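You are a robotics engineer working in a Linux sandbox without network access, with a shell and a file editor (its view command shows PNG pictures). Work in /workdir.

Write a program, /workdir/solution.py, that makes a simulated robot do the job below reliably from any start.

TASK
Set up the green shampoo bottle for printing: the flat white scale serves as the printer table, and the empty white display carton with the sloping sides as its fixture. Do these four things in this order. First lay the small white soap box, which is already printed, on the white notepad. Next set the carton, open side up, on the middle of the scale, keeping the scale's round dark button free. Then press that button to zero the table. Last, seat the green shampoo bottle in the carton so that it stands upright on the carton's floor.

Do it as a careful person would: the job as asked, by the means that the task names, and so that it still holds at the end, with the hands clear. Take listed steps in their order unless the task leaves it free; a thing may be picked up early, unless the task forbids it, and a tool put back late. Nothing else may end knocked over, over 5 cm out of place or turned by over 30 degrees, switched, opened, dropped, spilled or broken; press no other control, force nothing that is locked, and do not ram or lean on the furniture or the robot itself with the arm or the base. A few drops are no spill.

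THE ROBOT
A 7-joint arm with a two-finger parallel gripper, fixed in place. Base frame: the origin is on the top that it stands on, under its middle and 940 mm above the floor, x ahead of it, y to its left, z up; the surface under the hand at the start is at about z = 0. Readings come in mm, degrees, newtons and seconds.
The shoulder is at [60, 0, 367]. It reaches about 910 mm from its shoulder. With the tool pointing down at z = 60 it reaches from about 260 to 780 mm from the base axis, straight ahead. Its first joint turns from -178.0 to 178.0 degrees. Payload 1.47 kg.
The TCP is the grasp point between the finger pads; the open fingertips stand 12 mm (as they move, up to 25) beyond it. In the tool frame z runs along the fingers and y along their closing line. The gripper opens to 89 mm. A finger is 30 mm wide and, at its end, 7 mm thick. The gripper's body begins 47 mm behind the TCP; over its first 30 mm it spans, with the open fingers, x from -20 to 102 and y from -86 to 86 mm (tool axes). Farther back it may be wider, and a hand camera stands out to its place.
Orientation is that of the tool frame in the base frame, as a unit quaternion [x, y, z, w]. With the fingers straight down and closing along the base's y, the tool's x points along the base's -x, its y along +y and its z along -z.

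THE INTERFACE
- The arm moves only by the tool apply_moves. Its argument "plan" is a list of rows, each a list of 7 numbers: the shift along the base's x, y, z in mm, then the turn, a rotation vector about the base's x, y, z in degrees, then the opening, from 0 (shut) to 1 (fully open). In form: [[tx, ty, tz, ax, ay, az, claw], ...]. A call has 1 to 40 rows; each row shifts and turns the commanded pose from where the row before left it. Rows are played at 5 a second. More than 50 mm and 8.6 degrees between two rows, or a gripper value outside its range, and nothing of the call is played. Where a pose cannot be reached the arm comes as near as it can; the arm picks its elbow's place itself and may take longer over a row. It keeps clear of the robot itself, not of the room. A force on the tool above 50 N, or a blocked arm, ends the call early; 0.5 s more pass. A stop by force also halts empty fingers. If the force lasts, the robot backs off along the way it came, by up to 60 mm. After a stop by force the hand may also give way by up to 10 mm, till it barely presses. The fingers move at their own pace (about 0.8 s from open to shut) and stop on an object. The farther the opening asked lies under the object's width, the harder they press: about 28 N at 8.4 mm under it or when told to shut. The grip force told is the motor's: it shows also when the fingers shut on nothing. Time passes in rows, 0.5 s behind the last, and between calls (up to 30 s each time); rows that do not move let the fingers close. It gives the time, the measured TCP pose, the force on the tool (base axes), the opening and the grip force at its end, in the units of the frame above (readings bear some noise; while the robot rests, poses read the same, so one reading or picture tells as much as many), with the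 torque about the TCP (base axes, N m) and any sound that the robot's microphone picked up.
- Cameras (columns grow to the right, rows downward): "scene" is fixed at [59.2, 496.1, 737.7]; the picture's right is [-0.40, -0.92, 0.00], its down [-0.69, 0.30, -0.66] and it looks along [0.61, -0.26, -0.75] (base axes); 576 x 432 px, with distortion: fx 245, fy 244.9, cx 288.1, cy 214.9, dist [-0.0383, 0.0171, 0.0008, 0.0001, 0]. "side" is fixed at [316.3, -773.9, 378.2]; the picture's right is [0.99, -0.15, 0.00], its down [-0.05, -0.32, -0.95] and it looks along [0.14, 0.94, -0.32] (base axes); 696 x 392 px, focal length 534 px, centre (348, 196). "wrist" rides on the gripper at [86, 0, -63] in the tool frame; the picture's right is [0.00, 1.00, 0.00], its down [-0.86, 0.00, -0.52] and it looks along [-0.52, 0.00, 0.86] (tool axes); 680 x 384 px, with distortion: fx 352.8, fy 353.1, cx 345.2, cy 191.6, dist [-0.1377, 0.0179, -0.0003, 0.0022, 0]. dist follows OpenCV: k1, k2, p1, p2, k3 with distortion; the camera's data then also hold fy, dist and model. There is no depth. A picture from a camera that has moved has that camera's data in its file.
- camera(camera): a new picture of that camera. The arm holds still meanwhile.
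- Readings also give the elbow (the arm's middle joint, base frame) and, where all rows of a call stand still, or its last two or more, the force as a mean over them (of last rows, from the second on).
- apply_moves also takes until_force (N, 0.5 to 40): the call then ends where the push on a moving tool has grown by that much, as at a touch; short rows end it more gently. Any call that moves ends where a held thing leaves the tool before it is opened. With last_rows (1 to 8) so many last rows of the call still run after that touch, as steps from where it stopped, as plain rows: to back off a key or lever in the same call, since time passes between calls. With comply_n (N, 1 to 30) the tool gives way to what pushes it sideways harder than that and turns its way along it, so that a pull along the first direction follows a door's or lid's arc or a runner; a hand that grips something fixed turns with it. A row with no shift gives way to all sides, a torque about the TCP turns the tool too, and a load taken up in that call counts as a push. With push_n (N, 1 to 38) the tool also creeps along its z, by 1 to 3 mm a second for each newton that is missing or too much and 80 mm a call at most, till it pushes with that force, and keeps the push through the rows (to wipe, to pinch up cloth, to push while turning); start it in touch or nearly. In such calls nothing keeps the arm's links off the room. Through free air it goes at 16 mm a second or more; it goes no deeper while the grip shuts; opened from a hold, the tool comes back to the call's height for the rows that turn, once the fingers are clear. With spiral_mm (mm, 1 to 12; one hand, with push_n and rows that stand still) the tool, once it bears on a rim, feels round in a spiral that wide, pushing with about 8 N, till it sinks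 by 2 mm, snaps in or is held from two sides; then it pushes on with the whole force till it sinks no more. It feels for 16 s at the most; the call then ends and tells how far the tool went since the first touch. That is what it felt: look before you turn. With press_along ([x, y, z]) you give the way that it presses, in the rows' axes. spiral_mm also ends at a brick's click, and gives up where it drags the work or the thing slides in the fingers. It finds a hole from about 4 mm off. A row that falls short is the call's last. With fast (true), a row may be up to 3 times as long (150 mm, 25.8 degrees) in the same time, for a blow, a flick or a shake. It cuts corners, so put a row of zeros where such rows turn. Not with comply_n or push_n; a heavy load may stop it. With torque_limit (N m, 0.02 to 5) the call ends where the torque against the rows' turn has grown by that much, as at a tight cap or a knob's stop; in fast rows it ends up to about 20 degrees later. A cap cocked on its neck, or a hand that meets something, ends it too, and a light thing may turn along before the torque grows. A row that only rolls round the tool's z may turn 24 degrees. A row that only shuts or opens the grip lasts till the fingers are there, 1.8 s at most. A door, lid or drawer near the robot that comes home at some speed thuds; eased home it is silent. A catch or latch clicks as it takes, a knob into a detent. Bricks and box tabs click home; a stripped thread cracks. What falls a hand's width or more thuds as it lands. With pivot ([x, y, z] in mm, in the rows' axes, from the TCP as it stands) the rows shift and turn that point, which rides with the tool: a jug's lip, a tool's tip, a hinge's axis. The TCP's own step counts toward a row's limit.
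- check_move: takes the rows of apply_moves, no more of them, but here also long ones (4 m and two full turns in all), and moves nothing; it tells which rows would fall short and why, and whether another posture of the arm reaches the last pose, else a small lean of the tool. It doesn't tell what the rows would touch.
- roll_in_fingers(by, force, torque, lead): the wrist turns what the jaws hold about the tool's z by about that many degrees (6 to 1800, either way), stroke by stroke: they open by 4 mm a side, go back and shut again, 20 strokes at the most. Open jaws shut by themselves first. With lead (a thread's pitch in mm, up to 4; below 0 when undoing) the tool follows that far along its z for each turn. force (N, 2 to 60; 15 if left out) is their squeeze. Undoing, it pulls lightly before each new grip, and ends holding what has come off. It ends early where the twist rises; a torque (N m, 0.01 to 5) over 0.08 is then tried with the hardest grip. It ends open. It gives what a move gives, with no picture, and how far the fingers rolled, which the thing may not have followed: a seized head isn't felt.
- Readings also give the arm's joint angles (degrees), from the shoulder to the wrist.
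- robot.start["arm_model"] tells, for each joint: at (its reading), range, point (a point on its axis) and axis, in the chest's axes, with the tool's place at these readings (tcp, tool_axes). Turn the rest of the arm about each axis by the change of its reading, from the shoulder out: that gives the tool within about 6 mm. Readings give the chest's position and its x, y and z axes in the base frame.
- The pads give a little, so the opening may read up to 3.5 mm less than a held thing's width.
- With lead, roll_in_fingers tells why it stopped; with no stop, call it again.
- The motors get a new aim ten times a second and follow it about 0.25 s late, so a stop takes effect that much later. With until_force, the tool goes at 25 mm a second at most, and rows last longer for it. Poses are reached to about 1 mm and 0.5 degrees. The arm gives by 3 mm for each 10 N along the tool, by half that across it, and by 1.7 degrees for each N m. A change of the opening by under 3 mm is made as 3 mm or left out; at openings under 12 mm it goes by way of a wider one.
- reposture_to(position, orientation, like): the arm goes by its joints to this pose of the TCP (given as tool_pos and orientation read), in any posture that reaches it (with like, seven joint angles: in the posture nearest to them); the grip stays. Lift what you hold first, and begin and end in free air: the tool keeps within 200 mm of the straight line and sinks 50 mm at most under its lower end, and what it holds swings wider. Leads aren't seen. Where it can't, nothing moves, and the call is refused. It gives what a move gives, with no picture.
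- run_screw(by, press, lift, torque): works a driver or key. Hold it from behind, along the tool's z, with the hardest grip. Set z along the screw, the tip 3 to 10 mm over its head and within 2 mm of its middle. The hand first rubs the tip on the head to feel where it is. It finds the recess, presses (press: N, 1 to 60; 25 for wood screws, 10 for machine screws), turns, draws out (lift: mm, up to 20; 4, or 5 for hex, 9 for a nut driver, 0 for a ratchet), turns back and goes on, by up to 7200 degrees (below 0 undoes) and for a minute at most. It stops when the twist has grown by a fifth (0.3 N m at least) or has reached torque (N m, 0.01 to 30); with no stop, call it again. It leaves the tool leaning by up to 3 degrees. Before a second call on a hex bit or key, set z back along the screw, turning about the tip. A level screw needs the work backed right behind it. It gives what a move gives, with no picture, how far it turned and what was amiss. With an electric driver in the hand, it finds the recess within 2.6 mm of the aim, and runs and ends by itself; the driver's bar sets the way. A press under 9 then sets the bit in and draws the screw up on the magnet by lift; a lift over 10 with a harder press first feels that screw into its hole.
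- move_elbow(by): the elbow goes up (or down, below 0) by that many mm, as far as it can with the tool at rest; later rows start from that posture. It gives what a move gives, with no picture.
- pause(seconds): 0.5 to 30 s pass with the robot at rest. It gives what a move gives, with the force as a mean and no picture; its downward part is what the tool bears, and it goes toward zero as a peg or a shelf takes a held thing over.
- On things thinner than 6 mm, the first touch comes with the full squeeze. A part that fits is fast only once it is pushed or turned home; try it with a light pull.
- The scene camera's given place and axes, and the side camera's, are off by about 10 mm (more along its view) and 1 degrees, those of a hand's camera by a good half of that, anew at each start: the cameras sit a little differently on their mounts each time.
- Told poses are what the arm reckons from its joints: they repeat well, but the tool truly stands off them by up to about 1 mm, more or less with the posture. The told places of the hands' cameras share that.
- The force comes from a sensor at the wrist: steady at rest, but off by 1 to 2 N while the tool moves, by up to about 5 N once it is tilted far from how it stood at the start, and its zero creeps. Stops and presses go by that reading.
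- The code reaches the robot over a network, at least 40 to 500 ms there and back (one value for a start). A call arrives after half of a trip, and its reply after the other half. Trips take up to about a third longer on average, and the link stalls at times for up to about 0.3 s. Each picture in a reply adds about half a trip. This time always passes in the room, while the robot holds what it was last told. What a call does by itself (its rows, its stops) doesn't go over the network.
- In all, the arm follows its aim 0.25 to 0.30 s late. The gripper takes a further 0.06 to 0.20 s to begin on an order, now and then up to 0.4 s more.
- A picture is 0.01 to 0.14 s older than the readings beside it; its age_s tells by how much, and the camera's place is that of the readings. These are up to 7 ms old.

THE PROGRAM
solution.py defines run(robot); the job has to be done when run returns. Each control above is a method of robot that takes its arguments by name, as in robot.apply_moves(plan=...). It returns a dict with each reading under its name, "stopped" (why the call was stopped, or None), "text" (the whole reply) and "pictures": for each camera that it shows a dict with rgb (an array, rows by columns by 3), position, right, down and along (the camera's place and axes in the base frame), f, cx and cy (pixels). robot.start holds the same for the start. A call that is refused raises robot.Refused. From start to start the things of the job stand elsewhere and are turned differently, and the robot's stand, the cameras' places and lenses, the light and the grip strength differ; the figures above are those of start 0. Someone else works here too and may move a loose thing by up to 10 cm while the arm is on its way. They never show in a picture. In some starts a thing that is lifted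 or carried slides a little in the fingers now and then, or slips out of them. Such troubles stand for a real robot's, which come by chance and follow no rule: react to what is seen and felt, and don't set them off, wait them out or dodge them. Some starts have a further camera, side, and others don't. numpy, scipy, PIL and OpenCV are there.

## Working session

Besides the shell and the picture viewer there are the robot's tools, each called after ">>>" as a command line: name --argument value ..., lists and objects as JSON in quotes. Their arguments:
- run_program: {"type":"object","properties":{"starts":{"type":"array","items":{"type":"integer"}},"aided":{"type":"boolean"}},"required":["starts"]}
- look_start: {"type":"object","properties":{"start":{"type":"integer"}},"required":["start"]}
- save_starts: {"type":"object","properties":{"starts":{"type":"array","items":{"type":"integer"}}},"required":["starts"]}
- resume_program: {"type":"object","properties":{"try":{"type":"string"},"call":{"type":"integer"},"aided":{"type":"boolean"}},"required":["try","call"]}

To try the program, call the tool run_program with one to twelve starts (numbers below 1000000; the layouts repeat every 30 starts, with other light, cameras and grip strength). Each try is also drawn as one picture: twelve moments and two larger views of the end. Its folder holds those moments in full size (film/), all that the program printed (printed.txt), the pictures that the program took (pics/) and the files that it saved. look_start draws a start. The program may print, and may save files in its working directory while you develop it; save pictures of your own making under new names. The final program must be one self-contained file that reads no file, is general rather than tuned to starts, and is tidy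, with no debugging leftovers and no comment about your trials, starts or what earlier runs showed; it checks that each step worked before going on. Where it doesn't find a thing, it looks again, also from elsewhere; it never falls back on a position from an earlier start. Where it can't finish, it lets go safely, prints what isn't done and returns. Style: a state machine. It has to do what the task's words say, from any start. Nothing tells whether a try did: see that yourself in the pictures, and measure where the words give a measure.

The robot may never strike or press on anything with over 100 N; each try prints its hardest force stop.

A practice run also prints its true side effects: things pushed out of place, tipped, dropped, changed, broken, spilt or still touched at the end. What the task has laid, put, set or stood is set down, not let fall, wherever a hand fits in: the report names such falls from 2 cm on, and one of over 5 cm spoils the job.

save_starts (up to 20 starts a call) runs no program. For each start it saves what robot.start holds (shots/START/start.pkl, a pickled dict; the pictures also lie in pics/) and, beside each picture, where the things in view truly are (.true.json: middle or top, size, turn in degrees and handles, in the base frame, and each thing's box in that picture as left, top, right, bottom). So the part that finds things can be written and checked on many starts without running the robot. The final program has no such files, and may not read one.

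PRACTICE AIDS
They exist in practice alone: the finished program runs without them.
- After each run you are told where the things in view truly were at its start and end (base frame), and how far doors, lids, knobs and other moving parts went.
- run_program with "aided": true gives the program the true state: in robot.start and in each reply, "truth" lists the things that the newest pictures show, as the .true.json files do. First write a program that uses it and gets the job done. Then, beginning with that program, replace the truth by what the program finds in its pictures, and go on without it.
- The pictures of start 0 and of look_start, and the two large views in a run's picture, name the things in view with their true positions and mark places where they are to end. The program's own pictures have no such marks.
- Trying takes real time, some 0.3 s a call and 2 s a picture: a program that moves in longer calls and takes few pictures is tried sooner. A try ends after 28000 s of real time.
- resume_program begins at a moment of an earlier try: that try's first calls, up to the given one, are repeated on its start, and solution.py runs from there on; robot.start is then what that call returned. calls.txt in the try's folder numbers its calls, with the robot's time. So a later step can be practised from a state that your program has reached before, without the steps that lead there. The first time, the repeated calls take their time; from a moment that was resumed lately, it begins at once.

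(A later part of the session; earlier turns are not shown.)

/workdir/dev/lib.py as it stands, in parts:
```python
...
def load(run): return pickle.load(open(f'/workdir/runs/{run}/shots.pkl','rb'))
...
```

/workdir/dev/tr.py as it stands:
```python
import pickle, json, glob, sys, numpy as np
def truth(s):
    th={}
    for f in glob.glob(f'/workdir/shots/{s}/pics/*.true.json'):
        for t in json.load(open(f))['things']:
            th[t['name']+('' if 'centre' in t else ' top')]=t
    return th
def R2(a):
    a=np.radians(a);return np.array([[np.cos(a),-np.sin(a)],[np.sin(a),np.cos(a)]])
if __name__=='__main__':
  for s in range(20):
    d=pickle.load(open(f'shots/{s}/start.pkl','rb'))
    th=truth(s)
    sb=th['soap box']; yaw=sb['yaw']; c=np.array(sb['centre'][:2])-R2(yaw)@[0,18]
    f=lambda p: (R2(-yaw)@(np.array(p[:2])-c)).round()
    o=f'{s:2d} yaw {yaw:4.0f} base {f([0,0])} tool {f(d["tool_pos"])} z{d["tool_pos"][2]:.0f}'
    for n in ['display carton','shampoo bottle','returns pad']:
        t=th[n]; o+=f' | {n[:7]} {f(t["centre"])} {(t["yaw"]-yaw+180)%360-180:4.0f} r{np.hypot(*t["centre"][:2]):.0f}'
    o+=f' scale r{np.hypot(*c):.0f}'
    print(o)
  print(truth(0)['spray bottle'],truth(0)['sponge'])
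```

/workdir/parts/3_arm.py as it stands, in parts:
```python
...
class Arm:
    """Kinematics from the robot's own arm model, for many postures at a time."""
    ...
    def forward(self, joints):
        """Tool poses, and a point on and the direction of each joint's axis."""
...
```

View /workdir/dev/sheet_418115.png

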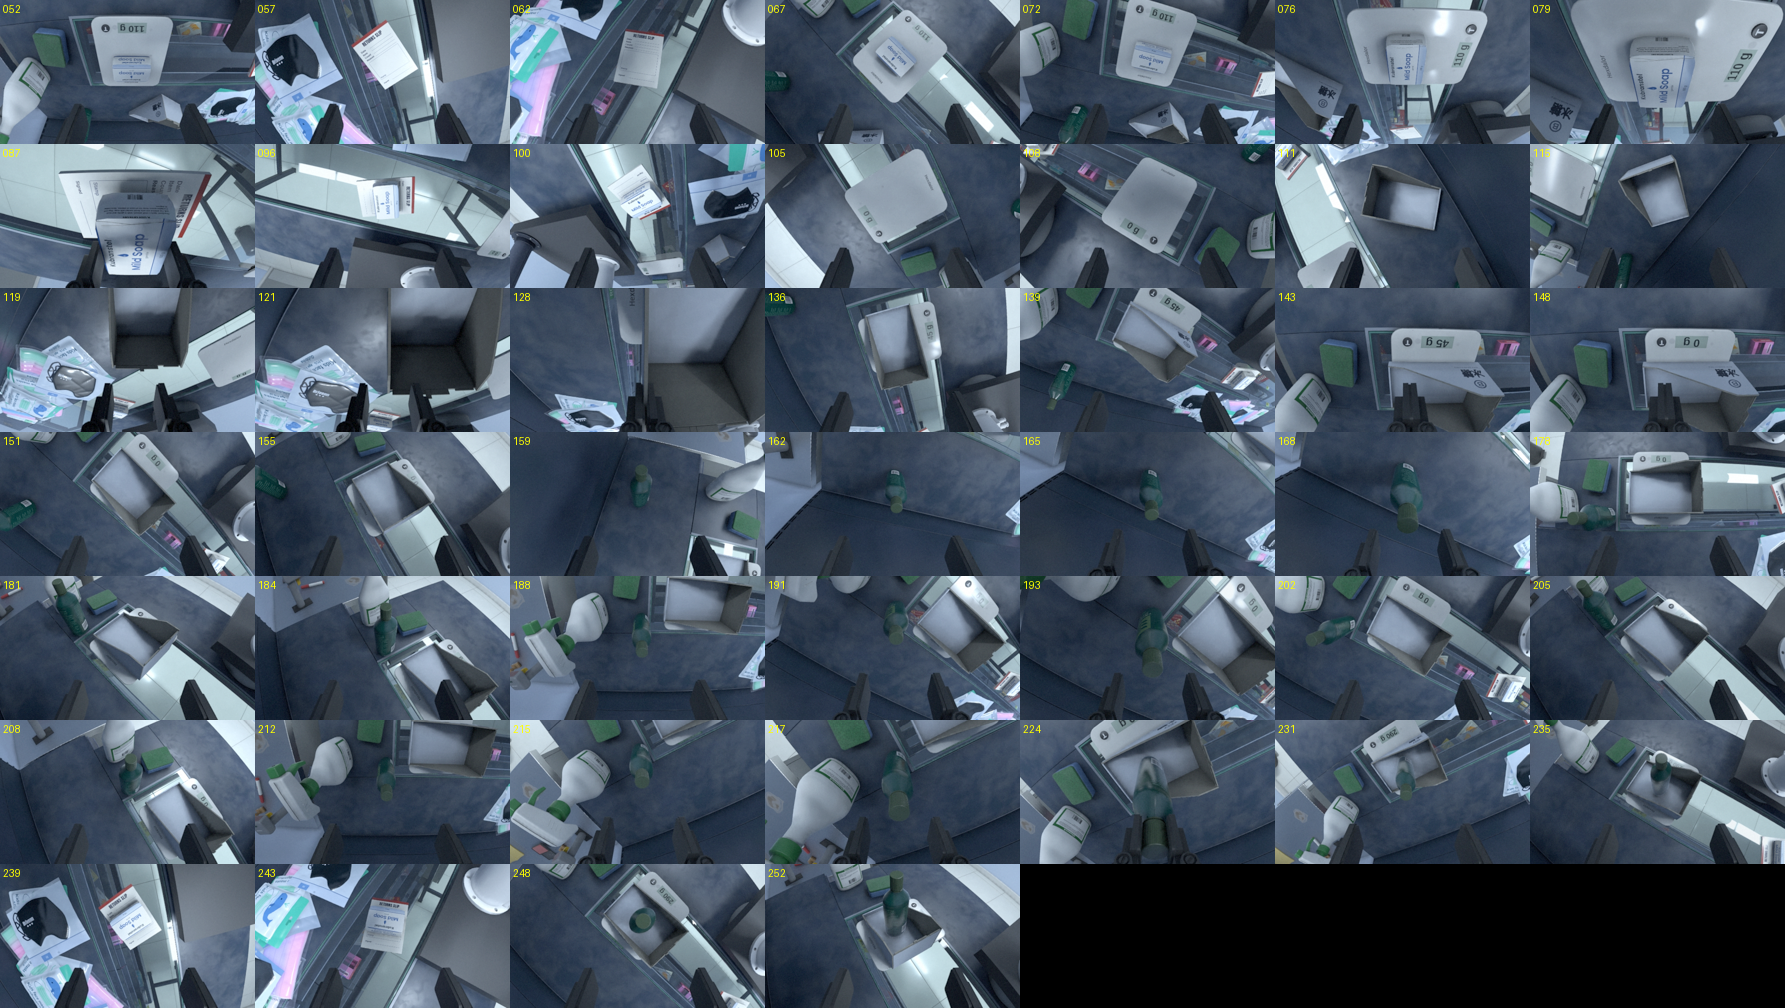

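View /workdir/dev/sheet_669871.png

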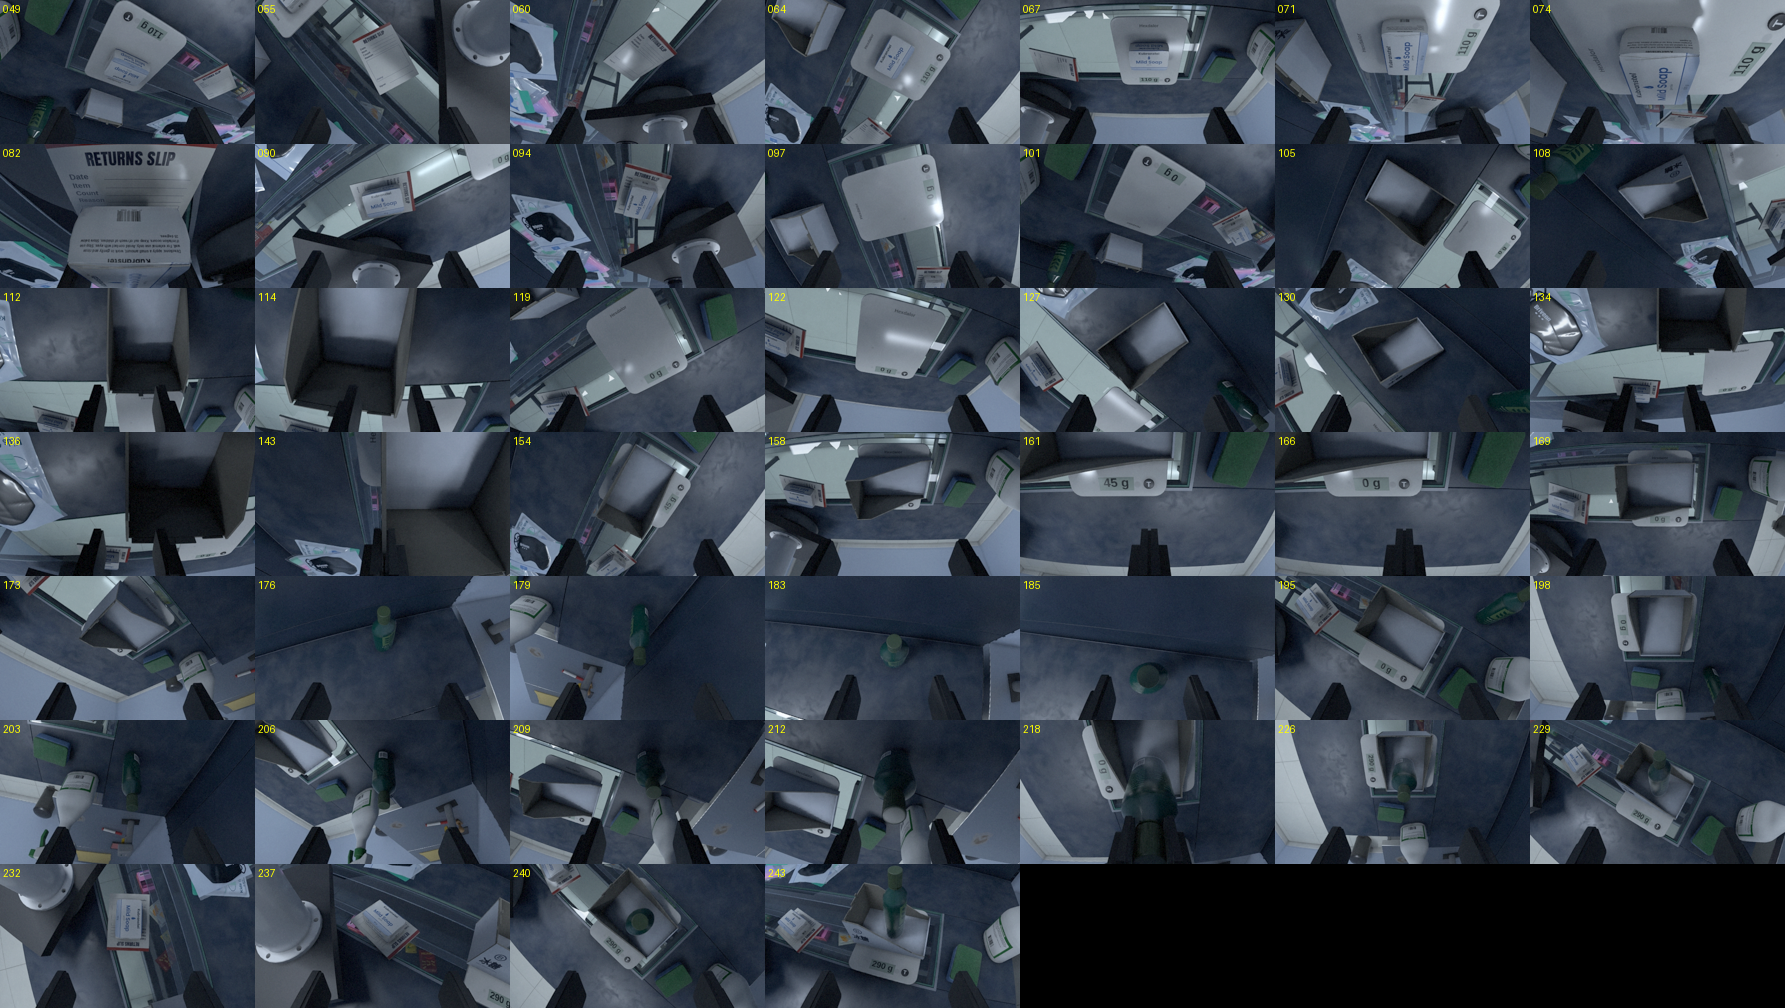

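```bash
cd /workdir && for d in runs/*_start*; do s=${d##*start}; if [ $((s % 30)) -eq 10 ]; then echo "== $d"; tail -4 $d/printed.txt | cut -c1-200; fi; done; for d in shots/*; do s=${d##*/}; if [ $((s % 30)) -eq 10 ]; then echo $d; fi; done; sed -n 1,60p dev/p1.py
```

```text
== runs/006_start10
== runs/018_start40
PLAN: no way to bring the shampoo bottle to the carton
PLAN: no way to bring the shampoo bottle to the carton
PLAN: no way to bring the shampoo bottle to the carton
Not done: seat the shampoo bottle in the carton.
== runs/026_start70
== runs/036_start552790
PLAN: no way to bring the shampoo bottle to the carton
PLAN: no way to bring the shampoo bottle to the carton
PLAN: no way to bring the shampoo bottle to the carton
Not done: seat the shampoo bottle in the carton.
shots/10
exec(open('/workdir/dev/lib.py').read())
sys.path.insert(0,'/workdir/dev'); from tr import truth,R2
def world(s):
    d=pickle.load(open(f'/workdir/shots/{s}/start.pkl','rb')); th=truth(s); room=Room()
    sb=th['soap box']; room.poses[SCALE]=frame((*(np.array(sb['centre'][:2])-R2(sb['yaw'])@[0,18]),0),sb['yaw'])
    for n,sh in {'returns pad':NOTEPAD,'soap box':SOAP,'display carton':CARTON,'shampoo bottle':BOTTLE}.items(): room.poses[sh]=tpose(th[n])
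    room.poses[SPRAYER]=room[SCALE]@frame((290,50,0),100); room.panel=room[SCALE]@frame((0,416,0),90)
    arm=Arm(d); p=frame(d['tool_pos']); p[:3,:3]=Rotation.from_quat(d['orientation']).as_matrix()
    return arm,room,Planner(arm,room,np.linalg.inv(p)@camera_pose(d['pictures']['wrist']))
def tilt(p): return round(np.degrees(np.arcsin(p[2,0])))
if __name__=='__main__':
  for s in eval(sys.argv[1]):
    arm,room,pl=world(s); q=arm.posture(hand((450,0,400),0,20)[None])[0][0]; o=f'{s:2d}'
    for sh in (SOAP,CARTON,BOTTLE):
        t0=time.time(); seats=sh.seats()
        if sh is CARTON: seats=[(st,c+10*(room[SCALE]@st)[:3,1]@unit(room[BOTTLE][:3,3]-room[SCALE][:3,3])) for st,c in seats]
        tr=next(pl.transfers(sh,room[sh.support],seats,q),None)
        if tr is None: o+=f' | {sh} NONE {time.time()-t0:.0f}s'; continue
        st,en=room[sh]@tr.grasp.pose,room[sh.support]@tr.seat@tr.grasp.pose; (a,b),sp=arm.posture(np.array([st,en])); g=pl.gaps(np.array([st,en]),np.array([a,b]),tr.grasp.opening,sh)
        w=np.array(next(pl.carry_ways(sh,tr.grasp,st,a,en)))@np.linalg.inv(tr.grasp.pose)
        o+=f' | {sh.name[:4]} {time.time()-t0:.0f}s t{tilt(tr.grasp.pose)} gap{g.round()} sp{sp.round()} h{w[:,2,3].max():.0f}'
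        if sh is SOAP: o+=f' m{SOAP.margin(tr.seat):.0f}'
        if sh is CARTON: o+=f' y{bearing(tr.seat[:3,0]):.0f}'
        room.poses[sh]=room[sh.support]@tr.seat
        wo=pl.way_out(en,b,tr.grasp.release,sh,sh.middle(room[sh]))
        if wo is None: o+=' NOWAYOUT'
        assert room.misfit(sh)<1,(sh,room.misfit(sh))
        assert apart(room.settled(sh,room[sh]),room[sh])[0]<.1
        if sh is CARTON:
            pr=next(pl.presses(q),None); o+=' press '+('NONE' if pr is None else str(tilt(pr[0])))
    print(o,flush=True)
```

```bash
cd /workdir && cat parts/5_plan.py
```

```text
# ---------------------------------------------------------------- planning

SIGHT = unit(np.array([0.0, -0.13, 1.0]))   # camera frame: the middle of what the fingers leave free
LIFT = 25.0     # a carried thing stays low, this far above whatever is under it


@dataclass
class Transfer:
    """How a thing gets to its place: by which grasp, to which pose in its support's frame."""
    grasp: Grasp
    seat: np.ndarray
    way_out: list       # from the grasp out to where the hand waits and looks


def backed_off(pose):
    """The tool pose drawn back and up, so that the fingers are off what they worked on."""
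    return shifted(pose, 48 * unit(UP - pose[:3, 2]))


class Planner:
    """Chooses viewpoints, grasps and ways by simulating them in the room."""

    def __init__(self, arm, room, camera):
        self.arm, self.room, self.camera = arm, room, camera

    def gaps(self, poses, joints, opening, subject=None):
        """The least gap that the hand and the arm leave at each pose.

        The hand may come close to the `subject` that it works on, and its fingers to the ground."""
        obstacles = self.room.obstacles(but=subject)
        fingers = placed_balls(poses, finger_balls(opening))
        ground = clearance(fingers, self.room.ground())
        if subject is not None:
            ground = np.where(ground < 2.0, -np.inf, np.inf)
        return np.min([ground, clearance(fingers, obstacles + STAND),
                       clearance(placed_balls(poses, body_balls(opening)), obstacles + STAND + [CLUTTER]),
                       clearance(self.arm.link_balls(joints), obstacles + [CLUTTER])], axis=0)

    def rate(self, poses, opening, subject=None, least=0.5, wanted=25.0):
        """Postures for the poses and what each costs in closeness and strain (inf: no good)."""
        joints, spare = self.arm.posture(poses)
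        gaps = self.gaps(poses, joints, opening, subject)
        cost = 1.5 * np.maximum(wanted - gaps, 0) + 0.7 * np.maximum(20 - spare, 0) + 0.04 * np.abs(joints[:, 4])
        return joints, np.where((spare >= 0) & (gaps >= least), cost, np.inf)

    def simulate(self, joints, poses, opening, subject=None):
        """The gaps along the way through the poses; they are -inf where the arm can't follow."""
        way = resample(poses, 20.0, 5.0)
        postures, spare = self.arm.track(joints, way)
        able = spare >= min(0.0, self.arm.spare(joints)) - 3.0
        return np.where(able, self.gaps(way, postures, opening, subject), -np.inf)

    def drawn_in(self, pose, height):
        """The pose raised to `height` and brought toward the base, where there is room to turn."""
        outward = (pose[:3, 3] - self.arm.base) * (1, 1, 0)
        radius, rise = np.linalg.norm(outward), max(height - pose[2, 3], 0.0)
        change = max(340 - radius, 0.0) - min(max(radius - 430, 0.0), 1.2 * rise)
        return shifted(pose, change * outward / radius + (0, 0, rise))

    def swings(self, start, joints, goal):
        """Ways to the goal that swing round the base: at one height after another, then with the arm tucked in."""
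        (tucked,), _ = self.arm.posture(self.arm.outlook(285, 500, -10, 0)[None])
        for tuck, height in product((False, True), (None, 260, 340, 420, 500)):
            first, last = (pose if height is None else self.drawn_in(pose, height) for pose in (start, goal))
            (target,), (spare,) = self.arm.posture(last[None])
            if spare > -10:
                stops = [self.arm.track(joints, resample([start, first], 20.0, 5.0))[0][-1], target]
                if tuck:
                    stops[1:1] = [np.r_[stop[0], tucked[1:6], stop[6]] for stop in stops]
                postures = np.concatenate([np.linspace(a, b, 16)[1:-1] for a, b in zip(stops, stops[1:])])
                yield [first, *self.arm.forward(postures)[0], last, goal]

    def free_ways(self, start, joints, goal, opening):
        """Ways for the empty hand: the roomy ones first, as direct as may be, then the tight ones."""
        end_joints = np.array([joints, self.arm.posture(goal[None])[0][0]])
        wanted = min(35.0, self.gaps(np.array([start, goal]), end_joints, opening).min() - 3.0)
        straight, tight = [[goal]] if apart(start, goal)[1] < 40 else [], []
        for way in chain(straight, self.swings(start, joints, goal)):
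            gap = self.simulate(joints, [start, *way], opening).min()
            if gap >= wanted:
                yield way
            elif gap >= min(8.0, wanted - 2.0):
                tight.append((gap, way))
        for _, way in sorted(tight, key=lambda pair: -pair[0]):
            yield way

    def swing_is_clear(self, joints, others, opening):
        """Whether the arm has room to change from one posture to the other."""
        postures = np.linspace(joints, others, 9)
        return self.gaps(self.arm.forward(postures)[0], postures, opening).min() > 20.0

    def viewpoints(self, joints, target, distance, shape, eyes=(), slant=15.0):
        """Tool poses that show the point `target` of a thing, the best first, unlike the views from `eyes`."""
        sight = self.camera[:3, :3] @ SIGHT
        poses, costs = [], []
        for heading, tilt, stretch in product(range(0, 360, 15), (-15, 0, 12, 24, 36, 48, 60, 72), (1.0, 1.25, 1.6)):
            pose = hand((0, 0, 0), heading, tilt)
            ray = pose[:3, :3] @ sight
            alike = sum(max(30 - angle_between(ray, target - eye), 0.0) for eye in eyes)
            poses.append(shifted(pose, target - stretch * distance * ray - pose[:3, :3] @ self.camera[:3, 3]))
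            costs.append(0.7 * abs(angle_between(ray, -UP) - slant) + 60 * (stretch - 1) + 2 * alike)
        poses = np.array(poses)
        postures, strain = self.rate(poses, FULL_OPENING, least=25.0, wanted=60.0)
        sprawl = np.maximum(postures[:, [1, 5]] - (45, 95), 0).sum(axis=1)
        costs = np.array(costs) + 0.5 * strain + sprawl + 0.12 * np.abs(postures - joints).max(axis=1)
        chosen = np.argsort(costs)[:40]
        around = target + np.array([(0, 0, 0), (45, 0, 0), (-45, 0, 0), (0, 45, 0), (0, -45, 0)])
        screens = self.room.screens(shape)
        for i in chosen:
            eye = (poses[i] @ self.camera)[:3, 3]
            costs[i] += 25 * hidden_by(screens, eye, around, 20.0).sum()
        return [poses[i] for i in sorted(chosen, key=costs.__getitem__)[:8] if np.isfinite(costs[i])]

    def way_out(self, pose, joints, opening, subject, target):
        """A way from `pose` at the subject out into free air that keeps the point `target` in view, or None."""
        ahead, outward = unit(np.array([pose[:3, 0], pose[:3, 3] - self.arm.base]) * (1, 1, 0))
        away = -outward if self.room.panel is None else -self.room.panel[:3, 0]
        clear, hovers, costs = backed_off(pose), [], []
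        for lean in (0 * UP, 0.8 * outward, 1.8 * outward, -0.8 * outward, 0.8 * away):
            for reach in (-1.0, -0.5, 0.0, 0.5, 1.0, 2.0):
                hovers.append(shifted(clear, 77 * unit(UP + reach * ahead + lean)))
                aside = angle_between(local(hovers[-1] @ self.camera, target), SIGHT)
                costs.append(max(aside - 5, 0) + 4 * abs(reach) + 6 * np.linalg.norm(lean))
        costs = costs + 0.5 * self.rate(np.array(hovers), opening, least=8.0, wanted=30.0)[1]
        for i in np.argsort(costs)[:8]:
            way = [pose, clear, hovers[i]]
            if (np.isfinite(costs[i]) and self.simulate(joints, way, opening, subject).min() >= 0.0
                    and self.simulate(joints, way, opening)[-4:].min() >= 0.0):
                return way[1:]
        return None

    def ground_tracks(self, held, start, end):
        """Ways of the tool from `start` to `end` that differ in their curve and in when the hand turns."""
        (first, last), _ = self.arm.posture(np.array([start, end]))
        expected = (last[0] - first[0]) - (last[6] - first[6])
        turn = expected + wrap(bearing(end[:3, 1]) - bearing(start[:3, 1]) - expected)
        pitch = Rotation.from_matrix((frame(yaw=turn) @ start)[:3, :3].T @ end[:3, :3]).as_rotvec()
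        source, line = (start @ held)[:3, 3], (end @ held - start @ held)[:3, 3]
        across = unit(np.cross(line, UP))
        for bulge, (early, late) in product((0, 45, -45, 90, -90, 140, -140), ((0.2, 0.85), (0.5, 1.0), (0.0, 0.5))):
            track = []
            for share in np.linspace(0.0, 1.0, 31):
                done = ramp(share, early, late)
                pose = frame(yaw=done * turn) @ start
                pose[:3, :3] = pose[:3, :3] @ Rotation.from_rotvec(done * pitch).as_matrix()
                spot = source + share * line + bulge * np.sin(np.pi * share) * across
                track.append(shifted(pose, spot - (pose @ held)[:3, 3]))
            yield np.array(track), abs(bulge)

    def way_up(self, grasp, start, joints):
        """The tool's way that stands the fallen bottle up, or None.

        Its foot stays down meanwhile, as it would droop from a grip on the cap alone."""
        for spin in (0, 50, -50, 100, -100):
            poses = FALLEN_BOTTLE.righting(start @ np.linalg.inv(grasp.pose), spin)
            way = [start, *(poses @ grasp.pose)]
            gaps = clearance(placed_balls(poses, BOTTLE.balls), self.room.obstacles(but=BOTTLE))
            if gaps.min() > min(gaps[0], 0.0) - 6.0 and self.simulate(joints, way, grasp.width, BOTTLE).min() > 2.0:
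                return way
        return None

    def carry_ways(self, shape, grasp, start, joints, end):
        """Clear ways of the loaded tool from `start` to just above `end`, the lowest first."""
        held = np.linalg.inv(grasp.pose)
        lead = [start] if shape.form(start @ held) is shape else self.way_up(grasp, start, joints)
        if lead is None:
            return
        load = placed_balls(held, shape.balls)
        balls = np.r_[hand_balls(grasp.width), load, placed_balls(shifted(held, -shape.sag * held[:3, 2]), shape.balls)]
        solids = self.room.obstacles(but=shape) + self.room.ground() + STAND
        lifted = shifted(np.array([lead[-1], end]), (0, 0, LIFT))
        end_gaps = gaps_to(placed_balls(lifted, balls), solids)
        ways = []
        for track, bulge in self.ground_tracks(held, lead[-1], end):
            from_ends = np.linalg.norm((track @ held)[:, None, :2, 3] - (lifted @ held)[:, :2, 3], axis=-1)
            wanted = np.minimum((end_gaps[:, None] + 0.25 * from_ends).min(axis=-1) - 1.0, 10.0)
            track = shifted(track, np.outer((placed_balls(track, load) @ (0, 0, 1, -1)).min(axis=1), (0, 0, -1)))
            heights = np.full(len(track), np.inf)
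            for height in np.arange(CLUTTER_HEIGHT + 10.0 if bulge else LIFT, 225.0, 9.0):
                rest = np.flatnonzero(np.isinf(heights))
                if len(rest):
                    gaps = gaps_to(placed_balls(shifted(track[rest], (0, 0, height)), balls), solids)
                    heights[rest[(gaps >= wanted[:, rest]).all(axis=0)]] = height
            if np.isfinite(heights).all():
                marks = np.arange(len(track))
                heights = (maximum_filter1d(heights, 3) - 14.0 * np.abs(marks[:, None] - marks)).max(axis=1)
                ways.append((heights.max() + heights.mean() + 0.12 * bulge, shifted(track, np.outer(heights, UP))))
        for _, way in sorted(ways, key=lambda pair: pair[0])[:10]:
            if self.simulate(joints, [*lead, *way, end], grasp.width, shape).min() >= 0.0:
                yield [*lead[1:], *way]

    def transfers(self, shape, support, seats, joints, shunned=()):
        """Workable ways to bring the thing to one of the seats in the frame `support`, the best first.

        Grasps near the `shunned` tool poses come last."""
        here = self.room[shape]
        grasps = [grasp for grasp in shape.form(here).grasps()
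                  if clearance(placed_balls(grasp.pose, hand_balls(grasp.opening)), shape.solids) >= 4.0]
        starts = here @ np.array([grasp.pose for grasp in grasps])
        opening = grasps[0].opening
        picks, pick_costs = self.rate(starts, opening, shape)
        _, shut_costs = self.rate(starts, grasps[0].width, shape, least=3.0)    # the fingers lengthen as they shut
        pick_costs = np.maximum(pick_costs, shut_costs)
        pick_costs += [grasp.cost for grasp in grasps] + 0.03 * np.abs(picks - joints).max(axis=1)
        pick_costs += [sum(max(60 - sum(apart(start, pose)), 0) for pose in shunned) for start in starts]
        pairs = [(i, seat, cost) for i in np.argsort(pick_costs)[:60] if np.isfinite(pick_costs[i])
                 for seat, cost in seats]
        if not pairs:
            return
        ends = np.array([support @ seat @ grasps[i].pose for i, seat, _ in pairs])
        drops, costs = self.rate(ends, grasps[0].release, shape)
        costs += [pick_costs[i] + cost + 0.06 * np.abs(drop - picks[i]).max()
                  for (i, _, cost), drop in zip(pairs, drops)]
        ways_out, tried = {}, Counter()
        for k in np.argsort(costs):
            i, seat, _ = pairs[k]
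            if np.isinf(costs[k]) or tried.total() >= 40:
                return
            if i not in ways_out:
                ways_out[i] = self.way_out(starts[i], picks[i], opening, shape, shape.middle(here))
            if ways_out[i] is not None and tried[i] < 5:
                tried[i] += 1
                if (self.way_out(ends[k], drops[k], grasps[i].release, shape, shape.middle(support @ seat))
                        and any(self.carry_ways(shape, grasps[i], starts[i], picks[i], ends[k]))):
                    yield Transfer(grasps[i], seat, ways_out[i])

    def presses(self, joints):
        """Poses of the shut hand that just touch the scale's button, each with its way out."""
        button = transform(self.room[SCALE], [SCALE.button])[0]
        poses, costs = [], []
        for heading, tilt in product(range(0, 360, 15), (0, -12, 12, -24, 24, 36)):
            pose = hand((0, 0, 0), heading, tilt)
            contact = (-12.0 * np.sign(tilt), 0.0, tip_length(0.0))
            poses.append(shifted(pose, button - pose[:3, :3] @ contact))
            costs.append(abs(tilt) + 8.0 * (tilt != 0))
        postures, strain = self.rate(shifted(np.array(poses), (0, 0, 2)), 0.0, SCALE)
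        costs = np.array(costs) + strain + 0.05 * np.abs(postures - joints).max(axis=1)
        for i in np.argsort(costs)[:20]:
            way = self.way_out(poses[i], postures[i], 0.0, SCALE, button) if np.isfinite(costs[i]) else None
            if way is not None:
                yield poses[i], way
```

```bash
cd /workdir && cat parts/3_arm.py | sed -n 1,175p; python3 - <<'E'
import sys,json,pickle,glob
sys.path.insert(0,'/workdir/dev')
from tr import truth
import numpy as np
for s in range(30):
    try:
        th=truth(s); b=th['shampoo bottle']; print(s, np.round(b['centre']), round(np.hypot(*b['centre'][:2])), round(b['yaw']), np.round(th['display carton']['centre']))
    except Exception as e: print(s,'err',e)
E
```

```text
# ---------------------------------------------------------------- the arm and the room

FULL_OPENING = 89.0
FINGER_HALF_WIDTH = 15.0
PANEL_HEIGHT = 383.0
CLUTTER_HEIGHT = 34.0       # low things are not looked for, but passed over
COUNTER = Box.between((-2000, -2000, -100), (2000, 2000, 0))
CLUTTER = Box.between((-2000, -2000, -100), (2000, 2000, CLUTTER_HEIGHT))
PANEL_AND_WALL = [Box.between((0, -2000, -100), (500, 2000, PANEL_HEIGHT + 10)),
                  Box.between((20, -2000, -100), (500, 2000, 2000))]
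STAND = [Box.between((-142, -130, 60), (142, 220, 102)),
         Box.between((-125, -125, -125), (125, 125, 125), 125.0),
         Box.between((-5, -65, 0), (125, 65, 430), 65.0),
         Box.between((-135, 140, 0), (-75, 200, 1100), 30.0)]


def tip_length(opening):
    """How far the fingertips stand beyond the TCP; they swing on links."""
    return np.sqrt(55.0 ** 2 - (opening / 2 - 8.6) ** 2) - 29.7


def mirrored(balls):
    return np.array(balls + [(x, -y, z, r) for x, y, z, r in balls if y], float)


def finger_balls(opening):
    """Balls (x, y, z, radius) in the tool frame that cover the fingers."""
    tip, inner = tip_length(opening), opening / 2
    return mirrored([(x, inner + 3.5, tip - back, 4) for x in (-11, 0, 11) for back in (4, 14, 24)]
                    + [(x, inner + 8, tip - back, 8) for x in (-7, 7) for back in (24, 38)]
                    + [(x, inner + 13, tip - 52, 12) for x in (-5, 5)])


def body_balls(opening):
    """Balls that cover the rest of the hand, with its camera."""
    return mirrored([(-14, 40, -57, 14), (14, 40, -57, 14), (0, opening / 2 + 28, tip_length(opening) - 65, 15),
                     (0, 44 + opening / 3, -48 - opening / 4, 14), (0, 28, -72, 27), (0, 20, -105, 36),
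                     (0, 15, -140, 40), (0, 0, -72, 27), (0, 0, -175, 48), (0, 0, -240, 50),
                     (-44, 0, -100, 30), (88, 0, -78, 25), (55, 0, -108, 14)])


def hand_balls(opening):
    return np.r_[finger_balls(opening), body_balls(opening)]


def placed_balls(poses, balls):
    centres = transform(poses, balls[:, :3])
    return np.concatenate([centres, np.broadcast_to(balls[:, 3:], centres.shape[:-1] + (1,))], axis=-1)


def gaps_to(balls, solids):
    """For each solid, the least gap between it and each set of balls (..., n, 4)."""
    return np.array([(solid.distance(balls[..., :3]) - balls[..., 3]).min(axis=-1) for solid in solids])


def clearance(balls, solids):
    return gaps_to(balls, solids).min(axis=0)


class Arm:
    """Kinematics from the robot's own arm model, for many postures at a time."""

    def __init__(self, start):
        model, chest = start["arm_model"], np.array(start["chest position"])
        self.home, self.limits = np.array(model["at"]), np.array(model["range"])
        self.points, self.axes = np.array(model["point"]) + chest, unit(np.array(model["axis"]))
        self.tool = frame(np.array(model["tcp"]) + chest)
        self.tool[:3, :3] = Rotation.from_matrix(np.array(model["tool_axes"]).T).as_matrix()
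        self.base = self.points[0] * (1, 1, 0)

    def outlook(self, radius, height, tilt, heading):
        """A tool pose that faces away from the base."""
        return hand(transform(frame(self.base, heading), [(radius, 0, height)])[0], heading, tilt)

    def forward(self, joints):
        """Tool poses, and a point on and the direction of each joint's axis."""
        link, points, axes = np.tile(np.eye(4), (len(joints), 1, 1)), [], []
        for point, axis, angle in zip(self.points, self.axes, (joints - self.home).T):
            turn = link[:, :3, :3]
            points.append(turn @ point + link[:, :3, 3])
            axes.append(turn @ axis)
            turn = turn @ Rotation.from_rotvec(angle[:, None] * axis, degrees=True).as_matrix()
            link[:, :3, :3], link[:, :3, 3] = turn, points[-1] - turn @ point
        return link @ self.tool, np.stack(points, axis=1), np.stack(axes, axis=1)

    def _approach(self, joints, goals, free, rounds):
        """Least joint motion toward the goals, which is how the controller moves."""
        for _ in range(rounds):
            poses, points, axes = self.forward(joints)
            turn = Rotation.from_matrix(goals[:, :3, :3] @ poses[:, :3, :3].transpose(0, 2, 1))
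            error = np.c_[(goals[:, :3, 3] - poses[:, :3, 3]) / 300, turn.as_rotvec()]
            effect = np.concatenate([np.cross(axes, poses[:, None, :3, 3] - points) / 300, axes], axis=2)
            effect = effect * np.array(free)[:, None]
            square = effect.transpose(0, 2, 1) @ effect + 2e-4 * np.eye(6)
            change = (effect @ np.linalg.solve(square, error[..., None]))[..., 0]
            joints = joints + np.degrees(change / np.maximum(1, np.abs(change).max(axis=1) / 0.35)[:, None])
        return joints, np.abs(error).max(axis=1) < 0.006

    def posture(self, poses):
        """Elbow-up postures for the poses, and how many degrees each has to spare (< 0: no good)."""
        joints = np.tile([0.0, 10, 0, 100, 0, 60, 0], (len(poses), 1))
        joints[:, 0] = bearing(poses[:, :3, 3] - 247 * poses[:, :3, 2] - self.base)
        joints[:, 6] = wrap(joints[:, 0] - bearing(poses[:, :3, 1]) - 90)
        joints, reached = self._approach(joints, poses, (1, 1, 0, 1, 1, 1, 1), 25)
        joints[:, 6] = wrap(joints[:, 6])
        return joints, np.where(reached, self.spare(joints), -99.0)

    def track(self, joints, poses):
        """The postures that the controller passes through along the poses, and their spare."""
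        joints, way, spare = np.array([joints], float), [], []
        for pose in poses:
            joints, reached = self._approach(joints, pose[None], (1,) * 7, 3)
            way.append(joints[0])
            spare.append(self.spare(joints)[0] if reached[0] else -99.0)
        return np.array(way), np.array(spare)

    def spare(self, joints):
        """Degrees left to the joints' ends, to a stretched or tightly folded elbow and to a straight wrist."""
        low, high = self.limits[:, 0] + 2.0, self.limits[:, 1] - 2.0
        low[3], high[3], low[5] = 30.0, 168.0, 8.0
        return np.minimum(joints - low, high - joints).min(axis=-1)

    def link_balls(self, joints):
        """Balls that cover the forearm and the wrist."""
        _, points, axes = self.forward(joints)
        elbow, wrist, side = points[:, 3], points[:, 4], axes[:, 5]
        balls = [(elbow, 85), (0.65 * elbow + 0.35 * wrist, 70), (0.3 * elbow + 0.7 * wrist, 70),
                 (wrist, 55), (wrist + 60 * side, 50), (wrist - 60 * side, 50)]
        return np.stack([np.c_[centre, np.full(len(joints), r)] for centre, r in balls], axis=1)


class Room:
    """What has been seen so far: the pose of each thing and of the counter's back panel."""

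    def __init__(self):
        self.poses = {}
        self.panel = None

    def __getitem__(self, shape):
        return self.poses[shape]

    def __contains__(self, shape):
        return shape in self.poses

    def screens(self, shape):
        """The solids that may stand between the camera and the thing."""
        return STAND + [solid.placed(pose) for other, pose in self.poses.items() if other is not shape
                        for solid in other.solids]

    def ground(self):
        return [COUNTER] + [shape.solids[0].placed(pose) for shape, pose in self.poses.items() if shape.flat]

    def obstacles(self, but=None):
        solids = [solid.placed(pose, shape.wariness) for shape, pose in self.poses.items()
                  if shape is not but and not shape.flat for solid in shape.solids]
        if self.panel is not None:
            solids += [solid.placed(self.panel, 3.0) for solid in PANEL_AND_WALL]
        return solids

    def mend_panel(self, shape):
        """If the thing seems to stand a little way in the panel, the panel is farther off than it looked."""
        if self.panel is not None:
            overlap = local(self.panel, shape.middle(self[shape]))[0] + min(shape.size[:2]) / 2
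            if 0.0 < overlap < 14.0:
                self.panel = self.panel @ frame((overlap, 0, 0))

    def misfit(self, shape):
        return shape.form(self[shape]).misfit(np.linalg.inv(self[shape.support]) @ self[shape])

    def fallen(self, shape):
        return shape.form(self[shape]) is not shape

    def settled(self, shape, pose, slack=0.0):
0 [741.  62.  91.] 744 -46 [624. 107.  48.]
1 [842. -33.  91.] 843 -22 [664.  50.  48.]
2 [568. 355.  91.] 670 -1 [261. 408.  48.]
3 [429. 489.  91.] 651 23 [521. 346.  48.]
4 [ 820. -223.   91.] 850 -91 [684.  71.  48.]
5 [ 537. -496.   91.] 731 64 [ 519. -201.   48.]
6 [741. 134.  91.] 753 130 [467. 216.  48.]
7 [521. 528.  91.] 742 84 [405. 470.  48.]
8 [644. 425.  91.] 772 -26 [600. 289.  48.]
9 [758. 255.  91.] 800 -101 [393. 319.  48.]
10 [867. 471.  91.] 987 112 [752. 345.  48.]
11 [736. 420.  91.] 847 -119 [398. 409.  48.]
12 [554. 360.  91.] 661 46 [288. 444.  48.]
13 [562. 526.  91.] 770 58 [366. 447.  48.]
14 [672. 475.  91.] 823 102 [296. 457.  48.]
15 [ 546. -517.   91.] 752 85 [ 490. -273.   48.]
16 [820. -53.  91.] 822 -19 [675.  41.  48.]
17 [ 670. -301.   91.] 735 -139 [ 604. -103.   48.]
18 [683. 422.  91.] 803 -39 [502. 449.  48.]
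19 [ 802. -111.   91.] 810 -23 [619. 120.  48.]
20 [790. 431.  91.] 900 154 [577. 327.  48.]
21 [ 825. -143.   91.] 837 -23 [640.  18.  48.]
22 [ 754. -175.   91.] 774 143 [690.  67.  48.]
23 [613. 478.  91.] 777 139 [314. 532.  48.]
24 [731. 450.  91.] 858 102 [373. 361.  48.]
25 [652. 502.  91.] 823 -158 [441. 454.  48.]
26 [603. 523.  91.] 798 176 [321. 432.  48.]
27 [ 367. -634.   91.] 733 48 [ 481. -395.   48.]
28 [ 769. -206.   91.] 796 -12 [758.  25.  48.]
29 [632. 489.  91.] 799 41 [418. 564.  48.]
```

```bash
cd /workdir && grep -n "class Bottle" -A75 parts/2_shapes.py | head -150; ls runs/006_start10 runs/026_start70 runs/018_start40; cat runs/026_start70/solution.py | head -80
```

```text
231:class Bottle(Shape):
232-    name, size, wariness = "shampoo bottle", (58.0, 45.0, 182.0), 8.0
233-    solids = (Box.between((-29, -29, -20), (29, 29, 146), 26.0), Box.between((-12, -12, 120), (12, 12, 184), 9.0))
234-    rests_on, support = (SCALE, NOTEPAD, CARTON), CARTON
235-    yaws = (0,)
236-    convincing = 0.5
237-    touch = 6.0
238-    balls = np.r_[np.c_[circle((0, 0, 9), 20, 8)[:, :3], np.full(8, 9.0)],
239-                  [(0, 0, z, 29) for z in (30, 52, 74, 96, 118)]]
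240-    top = circle((0, 0, 181.5), 11.8, 16)
241-    marks = (Cue("olive", 0.3, np.concatenate([circle((0, 0, z), 8.5, 6)[:, :3] for z in (156, 168, 179)])),
242-             Cue("green", 0.2, np.concatenate([circle((0, 0, z), 18, 4)[:, :3] for z in range(20, 130, 15)])))
243-
244-    def form(self, pose):
245-        return FALLEN_BOTTLE if pose[2, 2] < 0.94 else BOTTLE
246-
247-    def cues(self, eye):
248-        return (Cue("edge", 0.5, np.r_[self.top, flanks(eye, ((12, 151), (12, 181)))]), *self.marks)
249-
250-    def hidden(self, eye, points):
251-        return np.zeros(len(points), bool)
252-
253-    def grasps(self):
254-        """By the cap; the short bite is for when there is no room behind it."""
255-        kinds = [(tilt, 10.0 * (tilt < 0), 15.0) for tilt in (0, 15, 30, 45, 60, 70, -15, -30, -45)]
256-        kinds += [(tilt, 12.0, 9.0) for tilt in (45, 60, 70)]
257-        return [pinch((0, 0, 151), heading, tilt, 24.0, 58.0, cost, bite)
258-                for heading in np.arange(0, 360, 7.5) for tilt, cost, bite in kinds]
259-
260-    def seats(self):
261-        return [(frame((0, 0, CARTON.floor), yaw), 0.0) for yaw in range(0, 360, 15)]
262-
263-    def misfit(self, seat):
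264-        return np.hypot(*seat[:2, 3]) / 20.0
265-
266-
267-class FallenBottle(Bottle):
268-    """The shampoo bottle when it lies or leans somewhere after a slip."""
269-    yaws = range(0, 360, 8)
270-    convincing = 0.57
271-    postures = tuple(frame((0, 0, height), pitch=tilt) @ frame((0, 0, -91))
272-                     for height, tilt in ((23, 90), (42, 87), (66, 76), (85, 55), (100, 35)))
273-    body = np.concatenate([circle((0, 0, z), 16, 4)[:, :3] for z in range(12, 130, 12)])
274-
275-    def cues(self, eye):
276-        ends = np.r_[circle((0, 0, 2), 24, 20), self.top]
277-        return (Cue("edge", 0.3, flanks(eye, ((27, 6), (28, 124), (14, 146)), 9.0)),
278-                Cue("edge", 0.15, flanks(eye, ((12, 154), (12, 181)))),
279-                Cue("edge", 0.15, ends[unit(ends[:, :2]) @ unit(eye[:2]) > 0.3]),
280-                Cue("olive", 0.2, self.marks[0].points), Cue("green", 0.2, self.body))
281-
282-    def grasps(self):
283-        """By the cap, with the fingers coming from the side that lies uppermost."""
284-        return [pinch((-5, 0, 151), heading + skew, tilt, 24.0, 58.0, abs(skew) / 2) for skew in (0, -15, 15)
285-                for heading, tilt in ((180, -35), (180, -45), (180, -55), (180, -65), (0, 75), (0, 85))]
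286-
287-    def righting(self, pose, spin):
288-        """The poses by which it is stood up over its foot, and turned by `spin` as it rises."""
289-        axis, radius = pose[:3, 2], self.size[1] / 2
290-        turn = angle_between(axis, UP) * unit(np.cross(axis, UP))
291-        poses = []
292-        for share in np.linspace(0.0, 1.0, 17):
293-            risen = shifted(pose, share * radius * axis * (1, 1, 0))
294-            risen[:3, :3] = (Rotation.from_rotvec(spin * share ** 2 * UP, degrees=True)
295-                             * Rotation.from_rotvec(share * turn, degrees=True)).as_matrix() @ pose[:3, :3]
296-            poses.append(shifted(risen, (8.0 + radius * (np.hypot(*risen[:2, 2]) - np.hypot(*axis[:2]))) * UP))
297-        return np.array(poses)
298-
299-    def misfit(self, seat):
300-        return np.inf
301-
302-
303-class Sprayer(Shape):
304-    """The tall spray bottle. It is looked for only so that the arm keeps away from it."""
305-    name, size, wariness = "spray bottle", (111.0, 58.0, 270.0), 14.0
306-    solids = (Box.between((-56, -30, -20), (56, 30, 200), 24.0), Box.between((-72, -20, 180), (72, 20, 274), 12.0))
runs/006_start10:
calls.txt
film
film.png
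log.txt
pics
printed.txt
shots.pkl
solution.py

runs/018_start40:
calls.txt
dev.txt
film
film.png
pics
printed.txt
shots.pkl
solution.py

runs/026_start70:
calls.txt
dev.txt
film
film.png
pics
printed.txt
shots.pkl
solution.py
"""Set up the shampoo bottle for printing.

Soap box onto the notepad, carton onto the scale, zero the scale, bottle into the carton.
Things are found by fitting their shapes to pictures of the wrist camera, and every move is
simulated against a model of what was seen before it is made. Units: mm, degrees, newtons.
"""
from collections import Counter
from dataclasses import dataclass
from enum import Enum, auto
from functools import cache
from itertools import chain, product

import cv2
import numpy as np
from scipy.ndimage import maximum_filter1d
from scipy.optimize import least_squares, linprog
from scipy.spatial.transform import Rotation


class Setback(Exception):
    """A step did not go as meant; the state machine decides what follows."""


# ---------------------------------------------------------------- geometry

UP = np.array([0.0, 0.0, 1.0])


def frame(position=(0, 0, 0), yaw=0.0, pitch=0.0, roll=0.0):
    pose = np.eye(4)
    pose[:3, :3] = Rotation.from_euler("ZYX", [yaw, pitch, roll], degrees=True).as_matrix()
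    pose[:3, 3] = position
    return pose


def hand(position, heading, tilt=0.0):
    """Tool pose with the camera side toward `heading`, the fingers leaning that way by `tilt`."""
    return frame(position, heading, -tilt, 180.0)


def shifted(pose, by):
    moved = pose.copy()
    moved[..., :3, 3] += by
    return moved


def transform(pose, points):
    """Points (n, 3) in the frame of one pose, or of each of many."""
    return np.asarray(points, float) @ np.swapaxes(pose[..., :3, :3], -1, -2) + pose[..., None, :3, 3]


def local(pose, points):
    return (np.asarray(points, float) - pose[:3, 3]) @ pose[:3, :3]


def bearing(vector):
    return np.degrees(np.arctan2(vector[..., 1], vector[..., 0]))


def wrap(angle):
    return (angle + 180.0) % 360.0 - 180.0


def unit(vector):
    return vector / np.maximum(np.linalg.norm(vector, axis=-1, keepdims=True), 1e-9)


def angle_between(a, b):
    return np.degrees(np.arccos(np.clip(unit(a) @ unit(b), -1.0, 1.0)))


def step_between(a, b):
    """Shift and rotation vector, in base axes, from pose a to pose b."""
    turn = Rotation.from_matrix(b[:3, :3] @ a[:3, :3].T).as_rotvec(degrees=True)
    return b[:3, 3] - a[:3, 3], turn


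def apart(a, b):
    """Distance and angle between two poses."""
    return tuple(float(np.linalg.norm(part)) for part in step_between(a, b))
```

```bash
cd /workdir && tail -30 runs/026_start70/dev.txt | cut -c1-220; python3 - <<'E'
exec(open('/workdir/dev/lib.py').read())
from scipy.optimize import minimize
d=pickle.load(open('/workdir/shots/10/start.pkl','rb')); arm=Arm(d)
print(arm.limits.tolist(), arm.base, d['chest position'])
for z in (120,150,170,180):
    best=None
    for k in range(8):
        rng=np.random.default_rng(k); q0=np.array([0,80,0,25,0,10,0.])+rng.normal(0,10,7)
        f=lambda q:arm.forward(q[None])[0][0]
        r=minimize(lambda q:-np.hypot(*f(q)[:2,3]),q0,bounds=arm.limits,constraints={'type':'eq','fun':lambda q:f(q)[2,3]-z},method='SLSQP',options={'maxiter':400})
        if best is None or r.fun<best.fun: best=r
    print(z,round(-best.fun),best.x.round(),f(best.x)[:3,2].round(2))
E
```

```text
   0.0 SURVEY 
   9.1    reposture [-67. -30.  -1.  96.  -1.  70.   0.]
  16.7    reposture [ -0. -30.   0.  96.   0.  70.   0.]
  24.4    reposture [ 66. -30.   1.  96.   1.  70.  -1.]
  35.1    reposture [  0. -30.  -0. 109.   0.  86.   0.]
  43.2    reposture [-77. -30.  -2. 109.  -1.  86.   1.]
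  43.2    align True [ 2.6 -1.5  5.9] [ 0.48 -0.13 -0.26] 
  43.2    cands spray bottle [([1042, 134, 0], 0.79)] 
  43.2    cands shampoo bottle [([866, 472, 0], 0.76)] err [-1  1  0] 
  43.2    cands carton [([754, 346, 0], 0.51)] err [ 2  1 -1] -1
  43.2    cands notepad [([312, 129, 0], 0.7)] err [0 1 0] 0
  43.2    cands soap box [([750, 99, 18], 0.71), ([943, 47, 0], 0.46), ([927, 50, 0], 0.44)] err [0 1 0] 0
  43.2    cands soap box [([750, 99, 18], 0.71), ([751, 51, 18], 0.42)] err [0 1 0] 0
  43.2    panel (np.float64(-417.0), np.float64(90.1))
  81.4    reposture [  5.  40.   0.  76.   6.  54. -28.]
  81.4    find scale #10 n1 True m 0.61 cov 1.00 at [750  81   0] err [0 1 0] 0
  88.5    find scale #11 n2 True m 0.59 cov 1.00 at [749  81   0] err [-1  1  0] 0
  88.5    align True [ 2.6 -1.   6.9] [ 0.48 -0.13 -0.25] err [-1  1  0] 0
  88.5 END done [] cpu 65 pics 12 setbacks 0
[[-175.0, 175.0], [-116.0, 118.0], [-175.0, 175.0], [-3.0, 181.0], [-175.0, 175.0], [-95.0, 178.0], [-175.0, 175.0]] [60.1 -0.1  0. ] [0.1, -0.1, 367.1]
120 933 [  5.  97. -27.  23.   0.   4.   7.] [ 0.85 -0.14 -0.51]
150 941 [  5.  95. -27.  23.   0.   4.   7.] [ 0.87 -0.14 -0.48]
170 945 [  5.  94. -27.  23.   0.   4.   7.] [ 0.88 -0.14 -0.46]
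180 948 [  5.  93. -27.  23.   0.   4.   7.] [ 0.88 -0.14 -0.45]
```

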